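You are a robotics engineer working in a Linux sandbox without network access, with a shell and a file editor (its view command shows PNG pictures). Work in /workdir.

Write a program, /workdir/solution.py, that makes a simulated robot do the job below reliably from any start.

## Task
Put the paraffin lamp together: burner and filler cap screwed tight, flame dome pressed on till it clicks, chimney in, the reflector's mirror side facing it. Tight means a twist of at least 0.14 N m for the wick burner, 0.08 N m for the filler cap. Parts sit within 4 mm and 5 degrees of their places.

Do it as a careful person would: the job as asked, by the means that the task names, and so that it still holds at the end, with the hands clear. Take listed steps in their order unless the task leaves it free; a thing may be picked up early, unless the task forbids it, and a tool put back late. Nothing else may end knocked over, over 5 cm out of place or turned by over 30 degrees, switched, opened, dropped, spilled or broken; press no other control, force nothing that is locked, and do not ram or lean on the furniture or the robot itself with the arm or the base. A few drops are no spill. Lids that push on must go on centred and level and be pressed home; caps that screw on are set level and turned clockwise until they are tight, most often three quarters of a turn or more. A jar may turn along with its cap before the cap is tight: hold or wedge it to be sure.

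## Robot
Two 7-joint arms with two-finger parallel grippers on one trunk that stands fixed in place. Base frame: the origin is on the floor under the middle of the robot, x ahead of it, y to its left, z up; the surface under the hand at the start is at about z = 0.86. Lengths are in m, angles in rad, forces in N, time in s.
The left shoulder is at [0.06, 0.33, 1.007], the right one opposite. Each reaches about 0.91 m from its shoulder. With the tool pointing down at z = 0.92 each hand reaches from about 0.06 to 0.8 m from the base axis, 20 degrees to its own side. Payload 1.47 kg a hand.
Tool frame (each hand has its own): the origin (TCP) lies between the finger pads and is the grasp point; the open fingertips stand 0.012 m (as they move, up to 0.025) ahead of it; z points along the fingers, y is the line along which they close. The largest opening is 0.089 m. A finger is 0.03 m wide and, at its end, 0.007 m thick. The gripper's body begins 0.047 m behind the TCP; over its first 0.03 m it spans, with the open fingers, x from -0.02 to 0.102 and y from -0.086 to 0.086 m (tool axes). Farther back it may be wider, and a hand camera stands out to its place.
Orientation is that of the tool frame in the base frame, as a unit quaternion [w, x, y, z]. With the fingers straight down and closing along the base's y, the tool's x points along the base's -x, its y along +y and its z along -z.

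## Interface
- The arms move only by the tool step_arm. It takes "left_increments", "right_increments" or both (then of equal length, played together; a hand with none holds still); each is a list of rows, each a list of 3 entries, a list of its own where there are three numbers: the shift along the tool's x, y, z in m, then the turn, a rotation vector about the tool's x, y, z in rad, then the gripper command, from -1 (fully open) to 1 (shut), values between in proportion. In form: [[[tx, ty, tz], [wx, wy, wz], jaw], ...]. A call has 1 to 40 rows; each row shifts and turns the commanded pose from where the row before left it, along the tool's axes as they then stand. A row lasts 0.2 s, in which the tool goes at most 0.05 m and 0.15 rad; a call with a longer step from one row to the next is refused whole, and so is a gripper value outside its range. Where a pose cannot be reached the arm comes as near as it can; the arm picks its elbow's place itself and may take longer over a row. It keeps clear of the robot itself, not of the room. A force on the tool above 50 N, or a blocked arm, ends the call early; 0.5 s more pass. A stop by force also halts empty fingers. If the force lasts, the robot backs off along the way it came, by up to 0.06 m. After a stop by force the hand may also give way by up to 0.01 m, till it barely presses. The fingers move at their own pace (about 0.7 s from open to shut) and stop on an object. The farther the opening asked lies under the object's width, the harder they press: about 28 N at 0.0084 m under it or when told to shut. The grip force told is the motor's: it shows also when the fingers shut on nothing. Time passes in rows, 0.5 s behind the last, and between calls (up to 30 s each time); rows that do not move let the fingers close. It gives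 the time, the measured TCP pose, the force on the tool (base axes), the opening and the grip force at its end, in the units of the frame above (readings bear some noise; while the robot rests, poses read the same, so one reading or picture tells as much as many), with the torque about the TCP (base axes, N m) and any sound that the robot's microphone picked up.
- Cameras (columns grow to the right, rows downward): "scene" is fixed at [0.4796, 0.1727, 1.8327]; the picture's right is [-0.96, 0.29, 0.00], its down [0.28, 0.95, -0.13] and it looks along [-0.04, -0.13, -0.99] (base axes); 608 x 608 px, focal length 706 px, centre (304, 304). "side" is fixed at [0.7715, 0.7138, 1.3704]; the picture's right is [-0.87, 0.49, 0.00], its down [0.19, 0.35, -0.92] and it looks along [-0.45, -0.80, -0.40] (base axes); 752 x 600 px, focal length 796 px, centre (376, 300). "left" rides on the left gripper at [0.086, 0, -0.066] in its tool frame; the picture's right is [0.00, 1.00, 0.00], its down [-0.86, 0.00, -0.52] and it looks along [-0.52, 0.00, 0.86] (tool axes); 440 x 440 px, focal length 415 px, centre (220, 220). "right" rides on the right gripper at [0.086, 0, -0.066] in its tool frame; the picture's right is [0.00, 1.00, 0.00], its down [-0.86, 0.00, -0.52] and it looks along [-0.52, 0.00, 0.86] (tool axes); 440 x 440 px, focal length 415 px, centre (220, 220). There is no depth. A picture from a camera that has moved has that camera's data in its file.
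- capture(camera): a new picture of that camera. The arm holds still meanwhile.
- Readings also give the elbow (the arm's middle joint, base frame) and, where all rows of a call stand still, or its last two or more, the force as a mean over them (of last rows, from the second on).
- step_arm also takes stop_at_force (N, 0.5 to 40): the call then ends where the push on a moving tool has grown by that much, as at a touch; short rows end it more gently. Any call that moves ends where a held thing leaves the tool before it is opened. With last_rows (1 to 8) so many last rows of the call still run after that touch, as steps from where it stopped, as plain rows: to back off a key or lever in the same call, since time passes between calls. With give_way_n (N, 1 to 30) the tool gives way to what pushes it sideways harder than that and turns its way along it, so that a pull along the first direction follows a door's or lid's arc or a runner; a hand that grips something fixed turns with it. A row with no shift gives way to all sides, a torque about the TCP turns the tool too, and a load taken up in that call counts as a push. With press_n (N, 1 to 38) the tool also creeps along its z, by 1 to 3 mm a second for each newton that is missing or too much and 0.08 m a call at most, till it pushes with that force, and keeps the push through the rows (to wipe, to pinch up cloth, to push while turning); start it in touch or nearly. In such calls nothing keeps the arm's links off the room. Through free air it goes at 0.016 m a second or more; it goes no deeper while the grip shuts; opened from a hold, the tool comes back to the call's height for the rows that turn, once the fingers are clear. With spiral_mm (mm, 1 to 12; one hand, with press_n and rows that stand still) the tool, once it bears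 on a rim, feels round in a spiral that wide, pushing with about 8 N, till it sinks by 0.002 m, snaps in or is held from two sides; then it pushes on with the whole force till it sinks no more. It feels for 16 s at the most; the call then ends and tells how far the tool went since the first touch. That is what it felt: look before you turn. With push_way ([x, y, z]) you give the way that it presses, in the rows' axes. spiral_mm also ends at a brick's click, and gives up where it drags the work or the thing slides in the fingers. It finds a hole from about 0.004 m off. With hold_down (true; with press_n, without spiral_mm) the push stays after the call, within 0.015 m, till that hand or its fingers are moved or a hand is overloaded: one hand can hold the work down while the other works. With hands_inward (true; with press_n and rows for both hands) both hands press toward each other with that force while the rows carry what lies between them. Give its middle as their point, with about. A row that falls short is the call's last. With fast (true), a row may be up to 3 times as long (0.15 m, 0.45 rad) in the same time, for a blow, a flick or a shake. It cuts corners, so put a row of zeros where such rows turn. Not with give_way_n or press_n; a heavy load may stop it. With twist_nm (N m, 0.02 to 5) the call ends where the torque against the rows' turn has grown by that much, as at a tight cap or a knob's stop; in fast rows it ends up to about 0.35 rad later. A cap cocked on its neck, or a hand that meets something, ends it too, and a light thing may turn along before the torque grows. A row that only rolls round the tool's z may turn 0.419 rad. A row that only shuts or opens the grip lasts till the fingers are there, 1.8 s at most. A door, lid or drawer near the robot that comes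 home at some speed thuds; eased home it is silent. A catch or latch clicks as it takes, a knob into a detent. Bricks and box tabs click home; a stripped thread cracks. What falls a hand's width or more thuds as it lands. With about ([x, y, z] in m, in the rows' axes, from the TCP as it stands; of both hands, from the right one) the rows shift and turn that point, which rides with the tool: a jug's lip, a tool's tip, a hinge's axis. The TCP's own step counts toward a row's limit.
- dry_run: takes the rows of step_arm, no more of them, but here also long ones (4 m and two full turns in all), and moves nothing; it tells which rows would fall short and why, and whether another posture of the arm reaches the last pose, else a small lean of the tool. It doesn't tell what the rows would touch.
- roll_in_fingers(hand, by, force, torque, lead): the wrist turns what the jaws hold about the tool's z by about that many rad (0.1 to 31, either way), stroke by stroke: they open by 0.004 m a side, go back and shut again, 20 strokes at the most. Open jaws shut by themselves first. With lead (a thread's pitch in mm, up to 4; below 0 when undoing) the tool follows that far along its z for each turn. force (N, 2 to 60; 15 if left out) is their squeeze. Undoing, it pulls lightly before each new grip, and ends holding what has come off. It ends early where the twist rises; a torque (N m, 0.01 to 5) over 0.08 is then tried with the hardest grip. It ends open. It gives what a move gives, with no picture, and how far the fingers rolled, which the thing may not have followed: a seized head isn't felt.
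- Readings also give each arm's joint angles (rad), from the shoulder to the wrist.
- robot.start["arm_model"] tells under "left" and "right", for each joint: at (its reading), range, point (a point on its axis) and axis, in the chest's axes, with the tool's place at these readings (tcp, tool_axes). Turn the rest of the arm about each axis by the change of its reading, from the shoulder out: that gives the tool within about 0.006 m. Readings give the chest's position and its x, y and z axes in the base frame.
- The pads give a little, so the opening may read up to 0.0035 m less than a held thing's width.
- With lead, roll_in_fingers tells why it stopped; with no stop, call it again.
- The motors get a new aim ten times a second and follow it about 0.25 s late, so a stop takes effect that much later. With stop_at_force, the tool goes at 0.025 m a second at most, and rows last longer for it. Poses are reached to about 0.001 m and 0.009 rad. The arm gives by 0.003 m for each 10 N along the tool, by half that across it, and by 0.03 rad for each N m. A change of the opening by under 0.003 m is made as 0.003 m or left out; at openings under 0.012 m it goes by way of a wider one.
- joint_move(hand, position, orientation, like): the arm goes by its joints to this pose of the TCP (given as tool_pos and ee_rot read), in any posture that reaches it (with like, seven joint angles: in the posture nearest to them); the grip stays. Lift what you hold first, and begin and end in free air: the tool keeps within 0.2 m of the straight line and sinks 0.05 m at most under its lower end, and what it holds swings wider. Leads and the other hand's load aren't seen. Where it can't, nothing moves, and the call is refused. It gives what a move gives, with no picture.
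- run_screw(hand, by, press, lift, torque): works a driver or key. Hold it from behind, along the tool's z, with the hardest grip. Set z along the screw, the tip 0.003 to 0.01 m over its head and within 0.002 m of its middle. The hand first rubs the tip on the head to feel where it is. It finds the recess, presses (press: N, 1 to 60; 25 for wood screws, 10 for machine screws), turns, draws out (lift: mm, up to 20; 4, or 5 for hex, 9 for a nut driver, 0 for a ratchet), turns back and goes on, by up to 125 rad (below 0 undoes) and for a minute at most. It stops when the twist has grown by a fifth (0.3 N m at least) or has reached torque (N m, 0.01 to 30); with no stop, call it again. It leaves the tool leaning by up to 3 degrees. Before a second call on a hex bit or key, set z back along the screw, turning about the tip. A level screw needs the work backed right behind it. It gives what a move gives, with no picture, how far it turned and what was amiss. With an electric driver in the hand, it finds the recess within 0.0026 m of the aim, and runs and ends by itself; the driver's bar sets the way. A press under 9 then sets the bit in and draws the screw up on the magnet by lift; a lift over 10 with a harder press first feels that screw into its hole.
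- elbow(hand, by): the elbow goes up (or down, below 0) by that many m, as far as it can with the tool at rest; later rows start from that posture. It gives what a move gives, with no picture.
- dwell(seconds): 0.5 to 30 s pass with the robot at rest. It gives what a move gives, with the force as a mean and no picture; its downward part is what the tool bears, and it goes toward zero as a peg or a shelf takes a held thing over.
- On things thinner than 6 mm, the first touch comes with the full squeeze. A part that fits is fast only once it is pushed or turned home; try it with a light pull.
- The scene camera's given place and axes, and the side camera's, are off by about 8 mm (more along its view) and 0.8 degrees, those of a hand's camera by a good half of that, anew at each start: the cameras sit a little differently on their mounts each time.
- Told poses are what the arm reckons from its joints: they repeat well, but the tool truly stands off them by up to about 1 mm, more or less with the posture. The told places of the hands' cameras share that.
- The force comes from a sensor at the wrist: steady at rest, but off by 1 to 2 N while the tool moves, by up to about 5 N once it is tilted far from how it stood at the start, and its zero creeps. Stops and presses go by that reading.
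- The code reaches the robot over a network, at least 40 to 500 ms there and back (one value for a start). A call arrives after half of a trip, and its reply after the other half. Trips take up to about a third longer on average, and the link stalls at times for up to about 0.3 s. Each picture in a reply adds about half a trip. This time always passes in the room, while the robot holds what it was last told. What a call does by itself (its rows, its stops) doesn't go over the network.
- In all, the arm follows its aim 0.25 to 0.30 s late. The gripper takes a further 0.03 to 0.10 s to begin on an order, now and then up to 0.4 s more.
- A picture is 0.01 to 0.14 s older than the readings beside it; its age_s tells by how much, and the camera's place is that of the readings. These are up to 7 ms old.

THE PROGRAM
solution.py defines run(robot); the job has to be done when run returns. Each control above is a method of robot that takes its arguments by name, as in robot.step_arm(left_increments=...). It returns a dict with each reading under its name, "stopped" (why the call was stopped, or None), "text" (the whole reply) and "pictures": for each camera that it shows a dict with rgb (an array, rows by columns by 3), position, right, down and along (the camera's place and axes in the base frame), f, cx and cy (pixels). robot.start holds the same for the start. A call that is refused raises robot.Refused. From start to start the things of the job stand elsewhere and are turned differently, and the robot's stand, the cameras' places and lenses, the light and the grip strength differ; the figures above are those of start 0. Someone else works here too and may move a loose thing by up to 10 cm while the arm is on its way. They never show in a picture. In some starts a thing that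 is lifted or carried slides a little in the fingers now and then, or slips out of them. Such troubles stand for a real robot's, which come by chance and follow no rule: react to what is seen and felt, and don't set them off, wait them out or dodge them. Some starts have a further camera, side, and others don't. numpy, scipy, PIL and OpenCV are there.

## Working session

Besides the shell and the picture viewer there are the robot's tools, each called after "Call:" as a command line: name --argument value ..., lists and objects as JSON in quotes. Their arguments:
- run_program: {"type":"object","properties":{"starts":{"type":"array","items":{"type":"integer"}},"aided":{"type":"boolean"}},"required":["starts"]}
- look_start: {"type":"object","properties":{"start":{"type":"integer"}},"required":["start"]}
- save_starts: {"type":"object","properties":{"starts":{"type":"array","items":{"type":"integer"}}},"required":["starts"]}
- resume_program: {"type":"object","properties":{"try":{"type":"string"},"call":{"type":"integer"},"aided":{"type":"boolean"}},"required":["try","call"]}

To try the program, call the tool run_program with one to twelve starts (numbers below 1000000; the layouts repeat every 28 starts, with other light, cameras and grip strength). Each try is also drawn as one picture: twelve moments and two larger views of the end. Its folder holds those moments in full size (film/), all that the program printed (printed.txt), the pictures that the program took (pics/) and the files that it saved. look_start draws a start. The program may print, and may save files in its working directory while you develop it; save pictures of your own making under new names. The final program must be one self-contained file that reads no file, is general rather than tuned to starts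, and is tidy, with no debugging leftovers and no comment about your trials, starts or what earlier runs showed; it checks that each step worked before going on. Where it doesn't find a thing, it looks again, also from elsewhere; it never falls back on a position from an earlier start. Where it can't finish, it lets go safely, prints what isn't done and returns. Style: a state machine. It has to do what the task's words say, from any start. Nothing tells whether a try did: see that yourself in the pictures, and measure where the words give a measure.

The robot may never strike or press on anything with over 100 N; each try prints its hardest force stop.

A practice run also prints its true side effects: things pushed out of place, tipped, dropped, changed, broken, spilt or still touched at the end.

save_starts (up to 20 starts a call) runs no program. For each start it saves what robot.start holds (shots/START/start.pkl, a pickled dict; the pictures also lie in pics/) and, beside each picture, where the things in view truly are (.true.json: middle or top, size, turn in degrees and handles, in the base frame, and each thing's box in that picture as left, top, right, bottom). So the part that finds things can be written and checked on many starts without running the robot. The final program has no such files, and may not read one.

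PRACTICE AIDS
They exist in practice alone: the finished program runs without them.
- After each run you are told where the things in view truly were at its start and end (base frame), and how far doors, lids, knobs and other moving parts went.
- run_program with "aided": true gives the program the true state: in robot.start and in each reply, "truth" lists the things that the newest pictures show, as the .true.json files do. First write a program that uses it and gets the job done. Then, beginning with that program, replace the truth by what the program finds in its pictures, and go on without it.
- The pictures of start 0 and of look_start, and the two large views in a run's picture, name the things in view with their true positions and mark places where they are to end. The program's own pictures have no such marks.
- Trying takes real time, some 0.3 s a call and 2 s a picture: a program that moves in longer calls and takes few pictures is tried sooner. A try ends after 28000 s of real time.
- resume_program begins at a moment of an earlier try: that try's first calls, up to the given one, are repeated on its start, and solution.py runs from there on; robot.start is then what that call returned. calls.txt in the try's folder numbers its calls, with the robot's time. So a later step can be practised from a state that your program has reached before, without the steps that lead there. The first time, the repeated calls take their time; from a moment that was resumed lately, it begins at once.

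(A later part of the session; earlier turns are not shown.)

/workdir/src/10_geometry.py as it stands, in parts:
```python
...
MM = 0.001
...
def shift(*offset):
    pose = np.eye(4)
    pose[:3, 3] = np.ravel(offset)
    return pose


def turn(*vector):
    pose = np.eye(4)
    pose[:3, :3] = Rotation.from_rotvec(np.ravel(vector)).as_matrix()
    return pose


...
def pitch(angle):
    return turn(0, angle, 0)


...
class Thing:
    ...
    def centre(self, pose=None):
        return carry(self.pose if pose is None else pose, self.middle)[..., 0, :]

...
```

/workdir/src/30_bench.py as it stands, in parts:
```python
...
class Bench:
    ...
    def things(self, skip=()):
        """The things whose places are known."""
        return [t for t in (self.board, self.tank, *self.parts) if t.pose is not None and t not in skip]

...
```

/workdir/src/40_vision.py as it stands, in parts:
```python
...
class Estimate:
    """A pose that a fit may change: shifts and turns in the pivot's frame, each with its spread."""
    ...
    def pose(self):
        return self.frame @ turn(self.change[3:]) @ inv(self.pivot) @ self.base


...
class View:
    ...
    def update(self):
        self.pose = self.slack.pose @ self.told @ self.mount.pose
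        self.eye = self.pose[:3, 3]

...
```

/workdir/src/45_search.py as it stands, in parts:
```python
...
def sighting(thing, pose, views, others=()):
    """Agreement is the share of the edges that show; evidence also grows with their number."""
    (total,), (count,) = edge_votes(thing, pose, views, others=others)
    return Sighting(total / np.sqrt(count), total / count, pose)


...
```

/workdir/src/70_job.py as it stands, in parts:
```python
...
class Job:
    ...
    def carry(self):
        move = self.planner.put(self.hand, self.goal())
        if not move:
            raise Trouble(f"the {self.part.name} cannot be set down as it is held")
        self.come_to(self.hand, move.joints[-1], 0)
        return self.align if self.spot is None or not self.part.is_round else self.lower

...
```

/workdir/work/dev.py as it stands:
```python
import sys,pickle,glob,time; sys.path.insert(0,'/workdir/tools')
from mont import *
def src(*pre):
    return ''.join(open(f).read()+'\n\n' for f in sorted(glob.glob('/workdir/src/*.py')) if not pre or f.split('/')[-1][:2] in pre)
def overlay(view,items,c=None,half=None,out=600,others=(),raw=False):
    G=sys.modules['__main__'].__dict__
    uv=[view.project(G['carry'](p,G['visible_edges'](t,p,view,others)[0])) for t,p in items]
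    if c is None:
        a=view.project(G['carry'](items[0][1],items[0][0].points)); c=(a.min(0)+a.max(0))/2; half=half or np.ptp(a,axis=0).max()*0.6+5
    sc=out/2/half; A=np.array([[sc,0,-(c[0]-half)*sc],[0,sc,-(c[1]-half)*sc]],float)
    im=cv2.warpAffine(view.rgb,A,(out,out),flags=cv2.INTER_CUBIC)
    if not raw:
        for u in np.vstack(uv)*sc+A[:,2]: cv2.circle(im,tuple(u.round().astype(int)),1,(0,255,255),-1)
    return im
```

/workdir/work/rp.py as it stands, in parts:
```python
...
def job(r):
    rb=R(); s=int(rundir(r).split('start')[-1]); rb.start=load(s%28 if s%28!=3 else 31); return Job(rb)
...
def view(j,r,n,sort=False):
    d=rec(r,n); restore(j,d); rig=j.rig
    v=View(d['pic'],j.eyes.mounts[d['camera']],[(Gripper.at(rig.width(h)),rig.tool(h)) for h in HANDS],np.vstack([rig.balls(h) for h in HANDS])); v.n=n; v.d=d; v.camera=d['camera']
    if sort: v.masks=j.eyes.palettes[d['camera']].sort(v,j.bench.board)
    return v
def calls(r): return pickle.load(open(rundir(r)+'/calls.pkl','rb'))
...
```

```bash
cd /workdir/work; cat > t.py <<'E'
from rp import *
r='012'; j=job(r); b=j.bench; cap=b.parts[1]
C={n:o for n,k,a,o in calls(r)}
def tool(o,h):
    w,x,y,z=o[h+'_ee_rot']; return shift(o[h+'_tool_pos'])@turn(Rotation.from_quat([x,y,z,w]).as_rotvec())
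T189=tool(C[189],'right')
for N in ([181,187,188],[188],[196,202,203],[203],[211,217,218],[218],[226,231,232],[232]):
  for sl in ([.7,.001],[1.5,.003],[3,.01],[10,.03]):
    V=[view(j,r,n) for n in N]
    for v in V: v.slack.sigma=np.array([sl[0]*MM]*3+[sl[1]]*3)
    T=j.rig.tool('right')
    cap.pose=T@shift(0,0,0.0318)@pitch(np.pi)
    subj={b.tank:Estimate([2*MM,2*MM,.3*MM,0,0,.02],b.tank.pose,b.tank.pose),b.parts[0]:Estimate([2*MM,2*MM,1*MM,0,0,.02],b.parts[0].pose,b.parts[0].pose)}
    fit(subj,V,b.things(),(6,4,3),['slack'])
    subj[cap]=Estimate(FREE,cap.pose,shift(cap.centre()))
    fit(subj,V,b.things(),(6,4,3,2),['slack'])
    neck=(subj[b.tank].pose@FILLER)[:3,3]; foot=subj[cap].pose[:3,3]
    ft=carry(inv(T),foot)[0]
    tgt=neck-T189[:3,:3]@ft
    print(N,sl,'target',(tgt[:2]*1000).round(1),'height',round((foot[2]-neck[2]-.0685)*1000,1),'foot in tool',(ft*1000).round(1),(inv(T)@subj[cap].pose)[:3,2].round(3),'neck',(neck*1000).round(1),'slack',(V[-1].slack.change*1000).round(1),[round(sighting(t,e.pose,V[-1:],b.things()).agreement,2) for t,e in subj.items()])
  print('true height',(T[2,3]-0.9716+0.0004)*1000)
E
OMP_NUM_THREADS=1 python t.py
```

```text
[181, 187, 188] [0.7, 0.001] target [547.2 -83.9] height 35.5 foot in tool [ 1.6 -1.2 32.1] [-0.057  0.031 -0.998] neck [546.1 -81.3 872. ] slack [-1.3  1.2  0.2 -0.2  1.8 -0.2] [np.float64(0.73), np.float64(0.7), np.float64(0.55)]
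[181, 187, 188] [1.5, 0.003] target [547.1 -84. ] height 35.4 foot in tool [ 1.4 -1.  32.6] [-0.052  0.045 -0.998] neck [546.2 -81.5 871.6] slack [-0.9  1.2 -0.3 -1.3  3.2 -0.8] [np.float64(0.73), np.float64(0.7), np.float64(0.55)]
[181, 187, 188] [3, 0.01] target [547.1 -83.8] height 35.4 foot in tool [ 0.9 -0.6 32.8] [-0.038  0.043 -0.998] neck [546.7 -81.9 871.5] slack [-0.4  0.9 -0.5 -1.7  3.8 -1.7] [np.float64(0.73), np.float64(0.7), np.float64(0.57)]
[181, 187, 188] [10, 0.03] target [546.7 -84.2] height 35.6 foot in tool [ 0.9  0.3 32.6] [-0.061 -0.055 -0.997] neck [547.1 -82.3 871.4] slack [ 0.1  0.5 -0.6 -1.8  4.  -1.1] [np.float64(0.73), np.float64(0.7), np.float64(0.58)]
true height 36.89999999999998
[188] [0.7, 0.001] target [547.1 -82.5] height 34.4 foot in tool [-0.9  0.2 33.7] [ 0.033 -0.004 -0.999] neck [547.5 -82.3 871.5] slack [-0.1  0.  -0.4  0.2  1.4 -0. ] [np.float64(0.73), np.float64(0.7), np.float64(0.63)]
[188] [1.5, 0.003] target [546.6 -83.2] height 34.9 foot in tool [-0.1  0.4 33.3] [-0.017 -0.073 -0.997] neck [547.1 -82.3 871.4] slack [ 0.2  0.1 -0.5  0.   5.3 -0. ] [np.float64(0.73), np.float64(0.7), np.float64(0.58)]
[188] [3, 0.01] target [546.5 -83.3] height 34.9 foot in tool [ 0.   0.5 33.3] [-0.021 -0.065 -0.998] neck [547.1 -82.3 871.4] slack [ 0.5  0.2 -0.6 -0.9  6.9 -0.5] [np.float64(0.73), np.float64(0.7), np.float64(0.58)]
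[188] [10, 0.03] target [546.5 -83.3] height 34.9 foot in tool [ 0.1  0.5 33.3] [-0.021 -0.068 -0.998] neck [547.1 -82.2 871.4] slack [ 0.7  0.3 -0.6 -1.1  7.2 -2.3] [np.float64(0.73), np.float64(0.7), np.float64(0.58)]
true height 36.89999999999998
[196, 202, 203] [0.7, 0.001] target [547.2 -84.3] height 38.2 foot in tool [ 2.3 -1.4 31.3] [-0.076  0.07  -0.995] neck [545.9 -81.  872.6] slack [-1.5  1.3  0.4 -0.1  1.7 -0.7] [np.float64(0.73), np.float64(0.71), np.float64(0.59)]
[196, 202, 203] [1.5, 0.003] target [547.1 -84.2] height 38.1 foot in tool [ 2.2 -1.4 31.8] [-0.068  0.056 -0.996] neck [545.8 -81.  872.3] slack [-1.2  1.5 -0.1 -1.   3.3 -2.8] [np.float64(0.73), np.float64(0.71), np.float64(0.57)]
[196, 202, 203] [3, 0.01] target [546.6 -84.1] height 38.0 foot in tool [ 2.  -0.8 31.9] [-0.062 -0.076 -0.995] neck [545.9 -81.1 872.2] slack [-1.   1.5 -0.2 -1.5  4.1 -2.4] [np.float64(0.73), np.float64(0.71), np.float64(0.55)]
[196, 202, 203] [10, 0.03] target [546.5 -84.1] height 37.9 foot in tool [ 1.8 -0.4 32. ] [-0.061 -0.085 -0.994] neck [546.1 -81.3 872.1] slack [-0.8  1.3 -0.3 -1.5  4.2 -2. ] [np.float64(0.73), np.float64(0.71), np.float64(0.58)]
true height 39.29999999999993
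[203] [0.7, 0.001] target [547.1 -82.3] height 36.6 foot in tool [-0.9  0.2 33.3] [ 0.044  0.009 -0.999] neck [547.4 -82.1 872.1] slack [-0.1  0.1 -0.2  0.2  1.3 -0. ] [np.float64(0.73), np.float64(0.33), np.float64(0.64)]
[203] [1.5, 0.003] target [546.7 -82.3] height 36.6 foot in tool [-0.8 -0.1 33.4] [ 0.044  0.01  -0.999] neck [546.7 -82.1 871.9] slack [-0.   0.2 -0.4 -0.1  5.8 -0.1] [np.float64(0.73), np.float64(0.39), np.float64(0.64)]
[203] [3, 0.01] target [546.3 -82.9] height 37.0 foot in tool [-0.2  0.1 33.1] [ 0.006 -0.049 -0.999] neck [546.5 -82.1 871.9] slack [ 0.2  0.4 -0.5 -1.2  8.  -0.7] [np.float64(0.73), np.float64(0.39), np.float64(0.59)]
[203] [10, 0.03] target [546.3 -83. ] height 37.0 foot in tool [-0.   0.1 33.1] [-0.002 -0.048 -0.999] neck [546.5 -82.  871.9] slack [ 0.4  0.5 -0.6 -1.7  8.5 -2.6] [np.float64(0.73), np.float64(0.41), np.float64(0.59)]
true height 39.29999999999993
[211, 217, 218] [0.7, 0.001] target [547.4 -83.9] height 37.7 foot in tool [ 1.8 -1.5 31.4] [-0.06   0.05  -0.997] neck [546.  -81.1 872.8] slack [-1.3  1.4  0.8 -0.   1.8 -0.5] [np.float64(0.72), np.float64(0.73), np.float64(0.56)]
[211, 217, 218] [1.5, 0.003] target [547.3 -83.8] height 37.6 foot in tool [ 1.8 -1.5 31.8] [-0.048  0.024 -0.999] neck [545.8 -81.  872.6] slack [-1.1  1.6  0.5 -0.7  3.3 -1.7] [np.float64(0.73), np.float64(0.73), np.float64(0.55)]
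[211, 217, 218] [3, 0.01] target [546.9 -83.4] height 37.3 foot in tool [ 1.5 -1.1 32.1] [-0.04  -0.078 -0.996] neck [545.8 -81.  872.5] slack [-1.   1.7  0.4 -1.   3.8 -2.1] [np.float64(0.73), np.float64(0.73), np.float64(0.54)]
[211, 217, 218] [10, 0.03] target [546.9 -83.5] height 37.3 foot in tool [ 1.4 -0.9 32.1] [-0.043 -0.078 -0.996] neck [546.  -81.1 872.5] slack [-0.9  1.6  0.4 -1.   3.9 -1.1] [np.float64(0.73), np.float64(0.73), np.float64(0.54)]
true height 39.199999999999946
[218] [0.7, 0.001] target [547.2 -82.1] height 36.4 foot in tool [-1.1 -0.  32.9] [ 0.05   0.    -0.999] neck [547.3 -82.2 872.5] slack [-0.1  0.2  0.4  0.3  1.3 -0. ] [np.float64(0.72), np.float64(0.31), np.float64(0.65)]
[218] [1.5, 0.003] target [546.9 -82.1] height 36.4 foot in tool [-0.8 -0.2 32.9] [ 0.05   0.003 -0.999] neck [546.7 -81.9 872.6] slack [ 0.1  0.4  0.5  0.5  5.4 -0. ] [np.float64(0.73), np.float64(0.31), np.float64(0.65)]
[218] [3, 0.01] target [546.8 -82.2] height 36.4 foot in tool [-0.6 -0.2 32.9] [ 0.051  0.005 -0.999] neck [546.7 -81.8 872.6] slack [ 0.4  0.7  0.4 -0.4  7.4 -0.5] [np.float64(0.73), np.float64(0.31), np.float64(0.65)]
[218] [10, 0.03] target [547.  -82.8] height 36.9 foot in tool [ 0.1 -0.5 32.4] [ 0.003  0.081 -0.997] neck [546.6 -81.7 872.6] slack [ 0.5  0.9  0.4 -0.7  7.7 -2.5] [np.float64(0.73), np.float64(0.31), np.float64(0.59)]
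true height 39.199999999999946
[226, 231, 232] [0.7, 0.001] target [547.4 -83.7] height 37.8 foot in tool [ 1.8 -1.6 31.5] [-0.042  0.054 -0.998] neck [545.9 -81.  872.8] slack [-1.3  1.3  0.9 -0.2  1.9 -0.5] [np.float64(0.73), np.float64(0.73), np.float64(0.56)]
[226, 231, 232] [1.5, 0.003] target [547.3 -83.7] height 37.7 foot in tool [ 1.8 -1.6 31.8] [-0.04   0.058 -0.998] neck [545.7 -80.9 872.6] slack [-1.1  1.5  0.5 -0.9  3.4 -2. ] [np.float64(0.73), np.float64(0.73), np.float64(0.55)]
[226, 231, 232] [3, 0.01] target [547.1 -83.6] height 37.6 foot in tool [ 1.6 -1.4 32. ] [-0.025  0.027 -0.999] neck [545.8 -81.  872.5] slack [-0.9  1.4  0.5 -1.2  4.  -2.6] [np.float64(0.73), np.float64(0.73), np.float64(0.55)]
[226, 231, 232] [10, 0.03] target [547.1 -83.8] height 37.8 foot in tool [ 1.6 -1.2 31.8] [-0.04  -0.002 -0.999] neck [546.  -81.2 872.5] slack [-0.7  1.2  0.4 -1.1  3.8 -2.9] [np.float64(0.73), np.float64(0.73), np.float64(0.55)]
true height 39.29999999999993
[232] [0.7, 0.001] target [547.3 -82.8] height 37.0 foot in tool [-0.3 -0.2 32.7] [ 0.004  0.055 -0.999] neck [547.2 -82.  872.3] slack [-0.1  0.1  0.3  0.3  1.3 -0. ] [np.float64(0.72), np.float64(0.35), np.float64(0.58)]
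[232] [1.5, 0.003] target [547.  -82.8] height 37.0 foot in tool [-0.1 -0.5 32.7] [ 0.005  0.063 -0.998] neck [546.6 -81.9 872.3] slack [-0.   0.1  0.3  0.6  5.2 -0. ] [np.float64(0.73), np.float64(0.36), np.float64(0.58)]
[232] [3, 0.01] target [546.8 -82.9] height 37.0 foot in tool [-0.  -0.4 32.6] [ 0.004  0.062 -0.998] neck [546.5 -81.9 872.4] slack [ 0.3  0.3  0.3 -0.2  7.4 -0.4] [np.float64(0.73), np.float64(0.35), np.float64(0.59)]
[232] [10, 0.03] target [546.8 -83. ] height 37.1 foot in tool [ 0.1 -0.5 32.7] [ 0.003  0.063 -0.998] neck [546.3 -81.9 872.3] slack [ 0.4  0.5  0.1 -1.1  8.4 -2.1] [np.float64(0.73), np.float64(0.38), np.float64(0.59)]
true height 39.29999999999993
```

```bash
cd /workdir/work; cat > t.py <<'E'
from rp import *
r='012'; j=job(r); b=j.bench
N={'scene':[5],'left':[11,15,19,22],'right':[28,32,36,39]}
for sl in ([.7,.001],[1,.004]):
  for more in (0,1):
    V=[view(j,r,n) for n in sum(N.values(),[])]
    view(j,r,43)
    for v in V: v.update()
    for v in V: v.slack.sigma=np.array([sl[0]*MM]*3+[sl[1]]*3)
    subj={t:Estimate(FLAT,t.pose,t.pose) for t in ((b.tank,b.board) if more else (b.tank,))}
    for k in range(2):
        fit(subj,V,[b.tank,b.board],cameras=['slack','mount'])
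    print(sl,more,(subj[b.tank].pose[:3,3]*1000).round(1),{c:(m.change*1000).round(1) for c,m in j.eyes.mounts.items()})
    for v in V: print('   ',v.n,(v.slack.change*1000).round(1),[round(sighting(t,e.pose,[v],[b.tank]).agreement,2) for t,e in subj.items()])
E
OMP_NUM_THREADS=1 python t.py
```

```text
[0.7, 0.001] 0 [546.5 -24.7 872.3] {'left': array([-0.7,  0.6,  8.6, -0.6,  2.8,  5.7]), 'right': array([ 0.6, -1.3, -4.1,  3.3, -3.2,  1.7]), 'scene': array([  3. , -12.5,   1.8,   6.7,  14.8,  -0.8])}
    5 [ 0.  -0.1  0.  -0.1  0.1 -0. ] [np.float64(0.72)]
    11 [-0.  -0.4  0.2  0.3  0.  -0.2] [np.float64(0.77)]
    15 [ 0.2  0.3  0.1 -0.  -0.  -0.1] [np.float64(0.71)]
    19 [-0.  -0.1 -0.   0.4 -0.  -0.1] [np.float64(0.69)]
    22 [ 0.   0.2 -0.   0.   0.1  0.2] [np.float64(0.77)]
    28 [-0.1  0.6  0.6  0.3  0.3 -0.1] [np.float64(0.73)]
    32 [ 0.1 -0.7 -0.3  0.   0.2 -0.4] [np.float64(0.64)]
    36 [-0.4  0.4  0.4  0.1  0.2  0.3] [np.float64(0.7)]
    39 [ 0.1 -0.3  0.  -0.2  0.2  0.3] [np.float64(0.74)]
[0.7, 0.001] 1 [546.6 -24.6 872.4] {'left': array([ 0.3,  1.7,  8.1,  2.5, -0.6,  7.4]), 'right': array([ 0.9,  0.6, -4.4,  9.4, -4. ,  1.9]), 'scene': array([ 5. , -6.9,  0.6, 12.1, 12.7,  4.5])}
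    5 [-0.  -0.1  0.  -0.1  0.  -0. ] [np.float64(0.71), np.float64(0.71)]
    11 [-0.1 -0.5  0.1  1.2 -0.3  0.9] [np.float64(0.76), np.float64(0.63)]
    15 [0.5 0.3 0.2 0.3 0.7 0.7] [np.float64(0.71), np.float64(0.66)]
    19 [-0.  -0.1  0.2  1.1 -0.9  0.1] [np.float64(0.69), np.float64(0.61)]
    22 [ 0.2  0.  -0.   1.2 -0.  -0.6] [np.float64(0.77), np.float64(0.75)]
    28 [-0.3  0.8  0.4 -0.2 -1.2 -0.4] [np.float64(0.72), np.float64(0.69)]
    32 [ 0.1 -0.5  0.2  0.2  1.2  0.1] [np.float64(0.64), np.float64(0.64)]
    36 [-0.4  0.4  0.1  1.2 -0.5 -0.4] [np.float64(0.7), np.float64(0.64)]
    39 [ 0.  -0.4  0.2  0.6 -0.2 -0.3] [np.float64(0.74), np.float64(0.72)]
[1, 0.004] 0 [546.2 -24.7 872.4] {'left': array([-0.7,  0.6,  8.4, -0.9,  2.7,  5.2]), 'right': array([ 0.5, -1.3, -4.2,  2.9, -2.7,  0.6]), 'scene': array([  3.1, -12.2,   1.7,   6.3,  13.8,  -1.5])}
    5 [ 0.  -0.2  0.  -0.9  0.9 -0.1] [np.float64(0.72)]
    11 [ 0.  -0.8  0.3  1.7  0.5 -2. ] [np.float64(0.77)]
    15 [ 0.1  0.5  0.2 -0.2  0.7 -0.1] [np.float64(0.71)]
    19 [-0.2 -0.4  0.2  1.6 -0.  -0.7] [np.float64(0.69)]
    22 [-0.1  0.3 -0.2  0.2  0.8  1.2] [np.float64(0.77)]
    28 [ 0.1  0.7  0.7  0.5  2.1 -1.7] [np.float64(0.73)]
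    32 [ 0.1 -0.5 -0.1  1.   0.9 -1.9] [np.float64(0.64)]
    36 [-0.2  0.5  0.5 -0.3  0.5  2.6] [np.float64(0.7)]
    39 [ 0.1 -0.1 -0.1  0.   1.3  2.1] [np.float64(0.74)]
[1, 0.004] 1 [546.8 -24.1 872.4] {'left': array([ 0.2,  1.5,  7.9,  1.5, -0.2,  6.4]), 'right': array([ 0.8,  0.6, -4.4,  9.4, -3.4,  0.7]), 'scene': array([ 5.7, -8. ,  0.5,  9.8, 10.6,  3. ])}
    5 [-0.  -0.1  0.  -1.   0.5 -0.4] [np.float64(0.71), np.float64(0.7)]
    11 [-0.2 -1.   0.3  3.9 -1.   0.8] [np.float64(0.77), np.float64(0.64)]
    15 [1.1 0.4 0.2 1.1 2.1 2. ] [np.float64(0.71), np.float64(0.67)]
    19 [-0.2  0.   0.6  3.1 -2.5  0.1] [np.float64(0.69), np.float64(0.61)]
    22 [ 0.1 -0.2 -0.2  3.1 -1.  -1.2] [np.float64(0.77), np.float64(0.75)]
    28 [-0.6  1.2  0.5  0.3 -2.1 -0.3] [np.float64(0.72), np.float64(0.69)]
    32 [ 0.2 -0.4  0.6  1.4  1.9  0.8] [np.float64(0.64), np.float64(0.64)]
    36 [-0.4  0.7 -0.1  2.1 -1.  -0.7] [np.float64(0.7), np.float64(0.64)]
    39 [ 0.1 -0.6  0.4  3.  -0.7 -1. ] [np.float64(0.74), np.float64(0.72)]
```

```bash
cd /workdir; for r in 007_start6 008_start6 009_start6 010_start6 011_start6; do echo == $r; wc -l runs/$r/printed.txt; done; grep -n -i "M \|torq\|twist" runs/009_start6/printed.txt | cut -c1-200 | head -70
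```

```text
== 007_start6
140 runs/007_start6/printed.txt
== 008_start6
194 runs/008_start6/printed.txt
== 009_start6
135 runs/009_start6/printed.txt
== 010_start6
88 runs/010_start6/printed.txt
== 011_start6
34 runs/011_start6/printed.txt
105:  > 656.4 at 50 N (the readings are from after the stop); the commanded pose is now the measured one [ 0.548  -0.0798  0.9506] e [0. 0. 0.] j7 -0.99 F [-3.3, -1.2, 1.1] T [-0.11, -0.05, -0.02] 0.0
```

```bash
cd /workdir; cut -c1-170 runs/009_start6/printed.txt | sed -n '1,104p' | awk 'NR<50 || NR>78'; echo; cut -c1-170 runs/010_start6/printed.txt | tail -45
```

```text
   err [ 0.3 -0.8 -0.2] [-0.004 -0.002  0.   ] dq [-0.008  0.004 -0.001  0.001  0.008 -0.005 -0.006] q [ 1.03  -0.784 -0.517  1.646 -0.429  2.164 -2.747]
   TRUTH wick burner [0.508, -0.27, 0.886] -69.0 0 [0.86, 0.913]
   err [-0.2  0.1 -0.6] [-0.002 -0.004  0.002] dq [-0.009  0.018 -0.001  0.     0.017 -0.004 -0.015] q [ 1.637 -0.401 -1.244  1.796 -0.38   1.491 -2.693]
   TRUTH lamp tank [0.547, -0.025, 0.913] -90.0 0 [0.872, 0.954]
  > 23.8  as was asked; the commanded pose now lies on the row's line, as far along as the tool got [ 0.5467 -0.0255  0.9656] e [0. 0. 0.] j7 -2.218 F [-0.2, -0.5, 0.5] T
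foot z 0.914404394719859
   TRUTH wick burner [0.448, -0.319, 0.886] -70.0 0 [0.86, 0.913]
STROKE 0 3.0 [0.09, 0.09, 0.16] [ 0.5499 -0.0265  0.9655]
   TRUTH wick burner [0.448, -0.319, 0.886] -70.0 0 [0.86, 0.913]
   TRUTH lamp tank [0.547, -0.025, 0.913] -90.0 0 [0.872, 0.954]
STROKE 1 6.0 [0.13, 0.04, 0.0] [ 0.5496 -0.026   0.9655]
   TRUTH wick burner [0.448, -0.319, 0.886] -70.0 0 [0.86, 0.913]
   TRUTH lamp tank [0.547, -0.025, 0.913] -90.0 0 [0.872, 0.954]
STROKE 2 9.0 [0.03, 0.08, 0.12] [ 0.5488 -0.0257  0.9656]
   TRUTH wick burner [0.448, -0.319, 0.886] -70.0 0 [0.86, 0.913]
   TRUTH lamp tank [0.547, -0.025, 0.913] -90.0 0 [0.872, 0.954]
STROKE 3 12.0 [-0.02, 0.05, 0.15] [ 0.5494 -0.0261  0.9656]
   TRUTH wick burner [0.448, -0.319, 0.886] -70.0 0 [0.86, 0.913]
   TRUTH lamp tank [0.547, -0.025, 0.913] -90.0 0 [0.872, 0.954]
STROKE 4 15.0 [-0.09, 0.05, 0.08] [ 0.549  -0.0251  0.9653]
   TRUTH wick burner [0.448, -0.319, 0.886] -70.0 0 [0.86, 0.913]
   TRUTH lamp tank [0.547, -0.025, 0.913] -90.0 0 [0.872, 0.954]
  > 114.0  [ 0.551  -0.026   0.9656] e [ 4.  -1.  11.3] j7 0.023 F [2.4, -4.5, 17.3] T [-0.29, 0.19, 0.13] 0.0 
  > 115.1  [ 0.551  -0.0264  0.9656] e [ 4.  -1.4 11.3] j7 0.239 F [1.2, -4.8, 17.2] T [-0.2, 0.15, 0.14] 0.0 
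STROKE 5 18.0 [0.1, 0.1, 0.02, 0.17, 0.08, 0.08, 0.12, 0.1, 0.1, 0.13, 0.14, 0.17] [ 0.5503 -0.0263  0.9656]
   TRUTH wick burner [0.448, -0.319, 0.886] -70.0 0 [0.86, 0.913]
   TRUTH lamp tank [0.547, -0.024, 0.913] -90.0 0 [0.872, 0.954]
STROKE 6 21.0 [0.0, 0.1, 0.14, 0.09, 0.08, 0.04, 0.08, 0.09, 0.06, 0.12, 0.14, 0.13] [ 0.5501 -0.0264  0.9655]
   TRUTH wick burner [0.448, -0.319, 0.886] -70.0 0 [0.86, 0.913]
   TRUTH lamp tank [0.547, -0.024, 0.913] -90.0 0 [0.872, 0.954]
STROKE 7 24.0 [0.01, 0.07, 0.11, 0.11, 0.11, 0.12, 0.08, 0.05, 0.12, 0.15, 0.11, 0.07] [ 0.5495 -0.0259  0.9656]
   TRUTH wick burner [0.448, -0.319, 0.886] -70.0 0 [0.86, 0.913]
   TRUTH lamp tank [0.547, -0.024, 0.913] -90.0 0 [0.872, 0.954]
STROKE 8 27.0 [0.15, 0.09, 0.01, 0.12, 0.13, 0.12, 0.09, 0.09, 0.09, 0.02, 0.03, 0.13] [ 0.549  -0.0248  0.9656]
   TRUTH wick burner [0.448, -0.319, 0.886] -70.0 0 [0.86, 0.913]
   TRUTH lamp tank [0.547, -0.024, 0.913] -90.0 0 [0.872, 0.954]
STROKE 9 30.0 [0.08, 0.11, 0.06, 0.12, 0.1, 0.04, 0.09, 0.1, 0.08, 0.12, 0.07, 0.15] [ 0.5496 -0.0257  0.9655]
   TRUTH wick burner [0.448, -0.319, 0.886] -70.0 0 [0.86, 0.913]
   TRUTH lamp tank [0.547, -0.024, 0.913] -90.0 0 [0.872, 0.954]
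STROKE 10 33.0 [0.09, 0.13, -0.01, 0.02, 0.12, 0.16, 0.02, 0.09, 0.08, 0.09, 0.05, 0.11] [ 0.5489 -0.0257  0.9654]
   TRUTH wick burner [0.448, -0.319, 0.886] -70.0 0 [0.86, 0.913]
   TRUTH lamp tank [0.547, -0.023, 0.913] -90.0 0 [0.872, 0.954]
STROKE 11 36.0 [0.09, 0.05, 0.03, 0.06, 0.07, 0.04, 0.09, 0.09, 0.12, 0.12, 0.1, 0.12] [ 0.5489 -0.0246  0.9655]
   TRUTH wick burner [0.448, -0.319, 0.886] -70.0 0 [0.86, 0.913]
   TRUTH lamp tank [0.547, -0.023, 0.913] -90.0 0 [0.872, 0.954]
STROKE 12 39.0 [0.13, 0.13, 0.13, 0.06, 0.09, 0.12, 0.08, 0.12, 0.07, 0.08, 0.07, 0.16] [ 0.5488 -0.0249  0.9656]
   TRUTH wick burner [0.448, -0.319, 0.886] -70.0 0 [0.86, 0.913]
   TRUTH lamp tank [0.547, -0.023, 0.913] -90.0 0 [0.872, 0.954]
STROKE 13 42.0 [0.01, 0.01, 0.05, 0.04, 0.07, 0.09, 0.1, 0.11, 0.09, 0.08, 0.12, 0.13] [ 0.5483 -0.0247  0.9656]
STROKE 0 1.0 [0.01, 0.01, 0.02, 0.02] [ 0.5471 -0.0784  0.9618]
STROKE 1 2.0 [0.04, 0.01, 0.0, 0.02] [ 0.5479 -0.0782  0.961 ]
STROKE 2 3.0 [0.02, 0.03, 0.02, 0.02] [ 0.5478 -0.0786  0.9598]
STROKE 3 4.0 [0.0, 0.01, 0.02, 0.01] [ 0.548  -0.0781  0.9591]
STROKE 4 5.0 [0.01, 0.0, 0.02, 0.01] [ 0.5478 -0.0786  0.9584]
STROKE 5 6.0 [0.02, 0.02, 0.0, 0.01] [ 0.5478 -0.0787  0.9564]
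STROKE 6 7.0 [0.03, 0.03, 0.01, 0.01] [ 0.5481 -0.0783  0.9563]
STROKE 7 8.0 [0.01, 0.03, 0.01, 0.02] [ 0.5482 -0.0781  0.9563]
STROKE 8 9.0 [0.02, 0.02, 0.01, 0.0] [ 0.5482 -0.0784  0.9559]
STROKE 9 10.0 [-0.01, 0.02, 0.01, 0.0] [ 0.5486 -0.0778  0.9544]
STROKE 10 11.0 [0.01, 0.02, 0.03, 0.03] [ 0.5482 -0.0786  0.9531]
STROKE 11 12.0 [0.02, 0.03, 0.02, 0.02] [ 0.5483 -0.0783  0.9526]
STROKE 12 13.0 [0.02, 0.02, 0.03, 0.03] [ 0.5482 -0.0784  0.9511]
STROKE 13 14.0 [0.02, 0.02, 0.01, 0.25] [ 0.5486 -0.078   0.9508]
   TRUTH filler cap [0.548, -0.079, 0.938] -67.0 0 [0.929, 0.947]
   TRUTH lamp tank [0.549, -0.021, 0.913] -91.0 0 [0.872, 0.954]
STROKE 14 15.0 [0.19, 0.18, 0.27, 0.15] [ 0.5479 -0.0784  0.9506]
   TRUTH filler cap [0.548, -0.079, 0.937] -126.0 0 [0.928, 0.946]
   TRUTH lamp tank [0.549, -0.021, 0.913] -91.0 0 [0.872, 0.954]
STROKE 15 16.0 [0.17, 0.3, 0.05, 0.34] [ 0.5479 -0.0789  0.9506]
   TRUTH filler cap [0.548, -0.08, 0.937] 173.0 0 [0.928, 0.946]
   TRUTH lamp tank [0.55, -0.022, 0.913] -92.0 0 [0.872, 0.954]
STROKE 16 17.0 [0.03, 0.03, 0.02, 0.01] [ 0.5485 -0.0786  0.9506]
STROKE 17 18.0 [0.01, 0.02, -0.01, 0.24] [ 0.5487 -0.0787  0.9508]
   TRUTH filler cap [0.548, -0.081, 0.937] 53.0 0 [0.928, 0.946]
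   TRUTH lamp tank [0.55, -0.023, 0.913] -92.0 0 [0.872, 0.954]

   TRUTH filler cap [0.548, -0.083, 0.937] 134.0 0 [0.928, 0.946]
STROKE 17 18.0 [0.02, -0.02, -0.01, 0.01, 0.01, 0.02, 0.02, 0.03] [ 0.5469 -0.0837  0.9585] [-5.6, -3.6, 10.3]
   TRUTH filler cap [0.547, -0.083, 0.937] 76.0 0 [0.928, 0.946]
STROKE 18 19.0 [0.01, 0.02, 0.03, 0.05, 0.07, 0.12, 0.14, 0.23] [ 0.547  -0.083   0.9584] [-2.2, -0.9, 8.5]
   TRUTH filler cap [0.547, -0.083, 0.936] 24.0 0 [0.927, 0.945]
STROKE 19 20.0 [0.16, 0.11, 0.37, 0.29, 0.2, 0.16, 0.29, 0.28] [ 0.547  -0.0831  0.9549] [-1.2, 0.8, 3.8]
   TRUTH filler cap [0.547, -0.084, 0.936] 24.0 0 [0.927, 0.945]
STROKE 20 21.0 [0.19, 0.1, 0.38, 0.22, 0.21, 0.16, 0.25, 0.23] [ 0.5469 -0.0827  0.9552] [-1.9, 0.7, 3.3]
   TRUTH filler cap [0.547, -0.084, 0.936] 24.0 0 [0.927, 0.945]
   TRUTH lamp tank [0.548, -0.026, 0.913] -91.0 0 [0.872, 0.954]
   TRUTH flame dome [0.664, -0.16, 0.887] 58.0 0 [0.872, 0.902]
   err [ 0.3  0.4 -0.4] [ 0.    -0.004  0.   ] dq [ 0.01   0.004 -0.015 -0.01   0.008  0.005 -0.005] q [-0.03   0.639  0.529  1.031 -0.304  1.545 -2.723]
   TRUTH flame dome [0.664, -0.16, 0.887] 58.0 0 [0.872, 0.902]
width 0.0327
   TRUTH lamp tank [0.548, -0.026, 0.913] -91.0 0 [0.872, 0.954]
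  > 234.9  as was asked; the commanded pose now lies on the row's line, as far along as the tool got [ 0.548  -0.0253  0.9997] e [0. 0. 0.] j7 -2.435 F [0.0, 0.9, 0.8] T 
foot z 0.9592276216785057
   TRUTH flame dome [0.548, -0.026, 0.974] 58.0 0 [0.959, 0.989]
  > 236.3  [ 0.5481 -0.0253  0.9995] e [0.1 0.7 5.8] j7 -2.436 F [-0.8, 1.1, 8.1] T [-0.03, 0.05, -0.01] 0.0327 
   TRUTH flame dome [0.548, -0.026, 0.974] 57.0 0 [0.959, 0.989]
  > 243.3  as was asked; the commanded pose now lies on the row's line, as far along as the tool got [ 0.5483 -0.0262  1.0136] e [0. 0. 0.] j7 -2.442 F [-0.1, -0.1, 0.8] 
  > 244.7  [ 0.5482 -0.0257  1.0135] e [0.2 0.3 3.9] j7 -2.436 F [-1.3, -0.4, 5.6] T [0.01, 0.03, 0.0] 0.0076 
  > 246.1  [ 0.5481 -0.0257  1.0133] e [0.1 0.3 7.7] j7 -2.438 F [-1.7, -0.5, 10.4] T [0.01, 0.03, 0.0] 0.0076 
  > 247.4  [ 0.5482 -0.0254  1.0132] e [ 0.2  0.6 11.6] j7 -2.438 F [-2.6, -1.3, 14.5] T [-0.03, 0.05, 0.0] 0.0076 
  > 248.8  [ 0.5483 -0.0251  1.0129] e [ 0.3  0.9 15.3] j7 -2.436 F [-3.8, -2.4, 19.9] T [-0.1, 0.11, 0.01] 0.0081 
  > 250.1  [ 0.5477 -0.0251  1.0122] e [-0.3  0.9 18.6] j7 -2.436 F [-7.9, -4.9, 25.2] T [-0.19, 0.21, 0.0] 0.0084 {'heard': 'snap'}
  > 251.5  [ 0.5478 -0.0249  1.0121] e [-0.2  1.1 22.5] j7 -2.435 F [-9.4, -6.0, 30.8] T [-0.26, 0.27, -0.02] 0.0089 
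  > 253.1  [ 0.5479 -0.0253  1.0123] e [-0.1  0.7 26.7] j7 -2.438 F [-10.2, -7.7, 37.0] T [-0.2, 0.31, -0.03] 0.0067 
   TRUTH flame dome [0.548, -0.025, 0.973] 57.0 0 [0.958, 0.988]
   TRUTH flame dome [0.548, -0.025, 0.973] 57.0 0 [0.958, 0.988]
   TRUTH lamp tank [0.548, -0.025, 0.913] -91.0 0 [0.872, 0.954]
   err [-0.1 -0.7 -0.1] [ 0.004 -0.002  0.   ] dq [-0.009  0.004  0.001 -0.001  0.006 -0.    -0.008] q [ 0.911 -0.761 -0.548  2.011 -0.374  1.798 -2.735]
   TRUTH lamp chimney [0.458, 0.149, 0.954] 77.0 0 [0.872, 1.037]
   err [ 0.1 -0.4 -0.1] [-0.0012 -0.0027 -0.0056] dq [ 0.001  0.001 -0.002  0.003  0.003 -0.002 -0.009] q [-0.033 -0.326 -0.51   2.602 -2.051 -1.164  0.012]
   err [0.  0.2 0.2] [-0.0029 -0.0009  0.001 ] dq [ 0.029 -0.017 -0.042  0.005  0.021 -0.019 -0.023] q [-0.956  0.759  0.599  1.808 -2.327 -1.557 -0.028]
   err [ 0.1 -0.4  0.5] [0.0011 0.0015 0.0035] dq [-0.001  0.002  0.007 -0.001 -0.005  0.001  0.006] q [-0.274  0.379  0.702  1.093  0.086  2.1   -2.59 ]
REFUSED it found no way there; nothing moved
   TRUTH lamp reflector [0.646, 0.13, 0.95] -90.0 2 [0.872, 1.029]
   err [-0.3  0.1  0.2] [-0.001   0.0003 -0.0017] dq [ 0.097  0.071 -0.067  0.015 -0.083 -0.068  0.047] q [-2.08   0.489  2.133  2.388  0.977  0.62  -2.695]
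   err [0.2 0.4 0. ] [-0.0021 -0.0064 -0.0026] dq [-0.003  0.011  0.007 -0.004 -0.006  0.002  0.002] q [-1.056  0.967  1.042  1.524  0.618  1.449 -2.745]
NO IK [0.66527174 0.15441652 1.15047697]
REFUSED it found no way there; nothing moved
   TRUTH lamp tank [0.548, -0.025, 0.913] -91.0 0 [0.872, 0.954]
   err [-0.1  0.   0.1] [ 0.0024  0.0009 -0.0001] dq [ 0.016  0.003 -0.011 -0.001 -0.007 -0.008  0.003] q [ 0.108 -0.642  0.288  2.634  1.538  0.705 -2.618]
NO IK [ 5.67271736e-01 -5.83477409e-04  1.15347697e+00]
```

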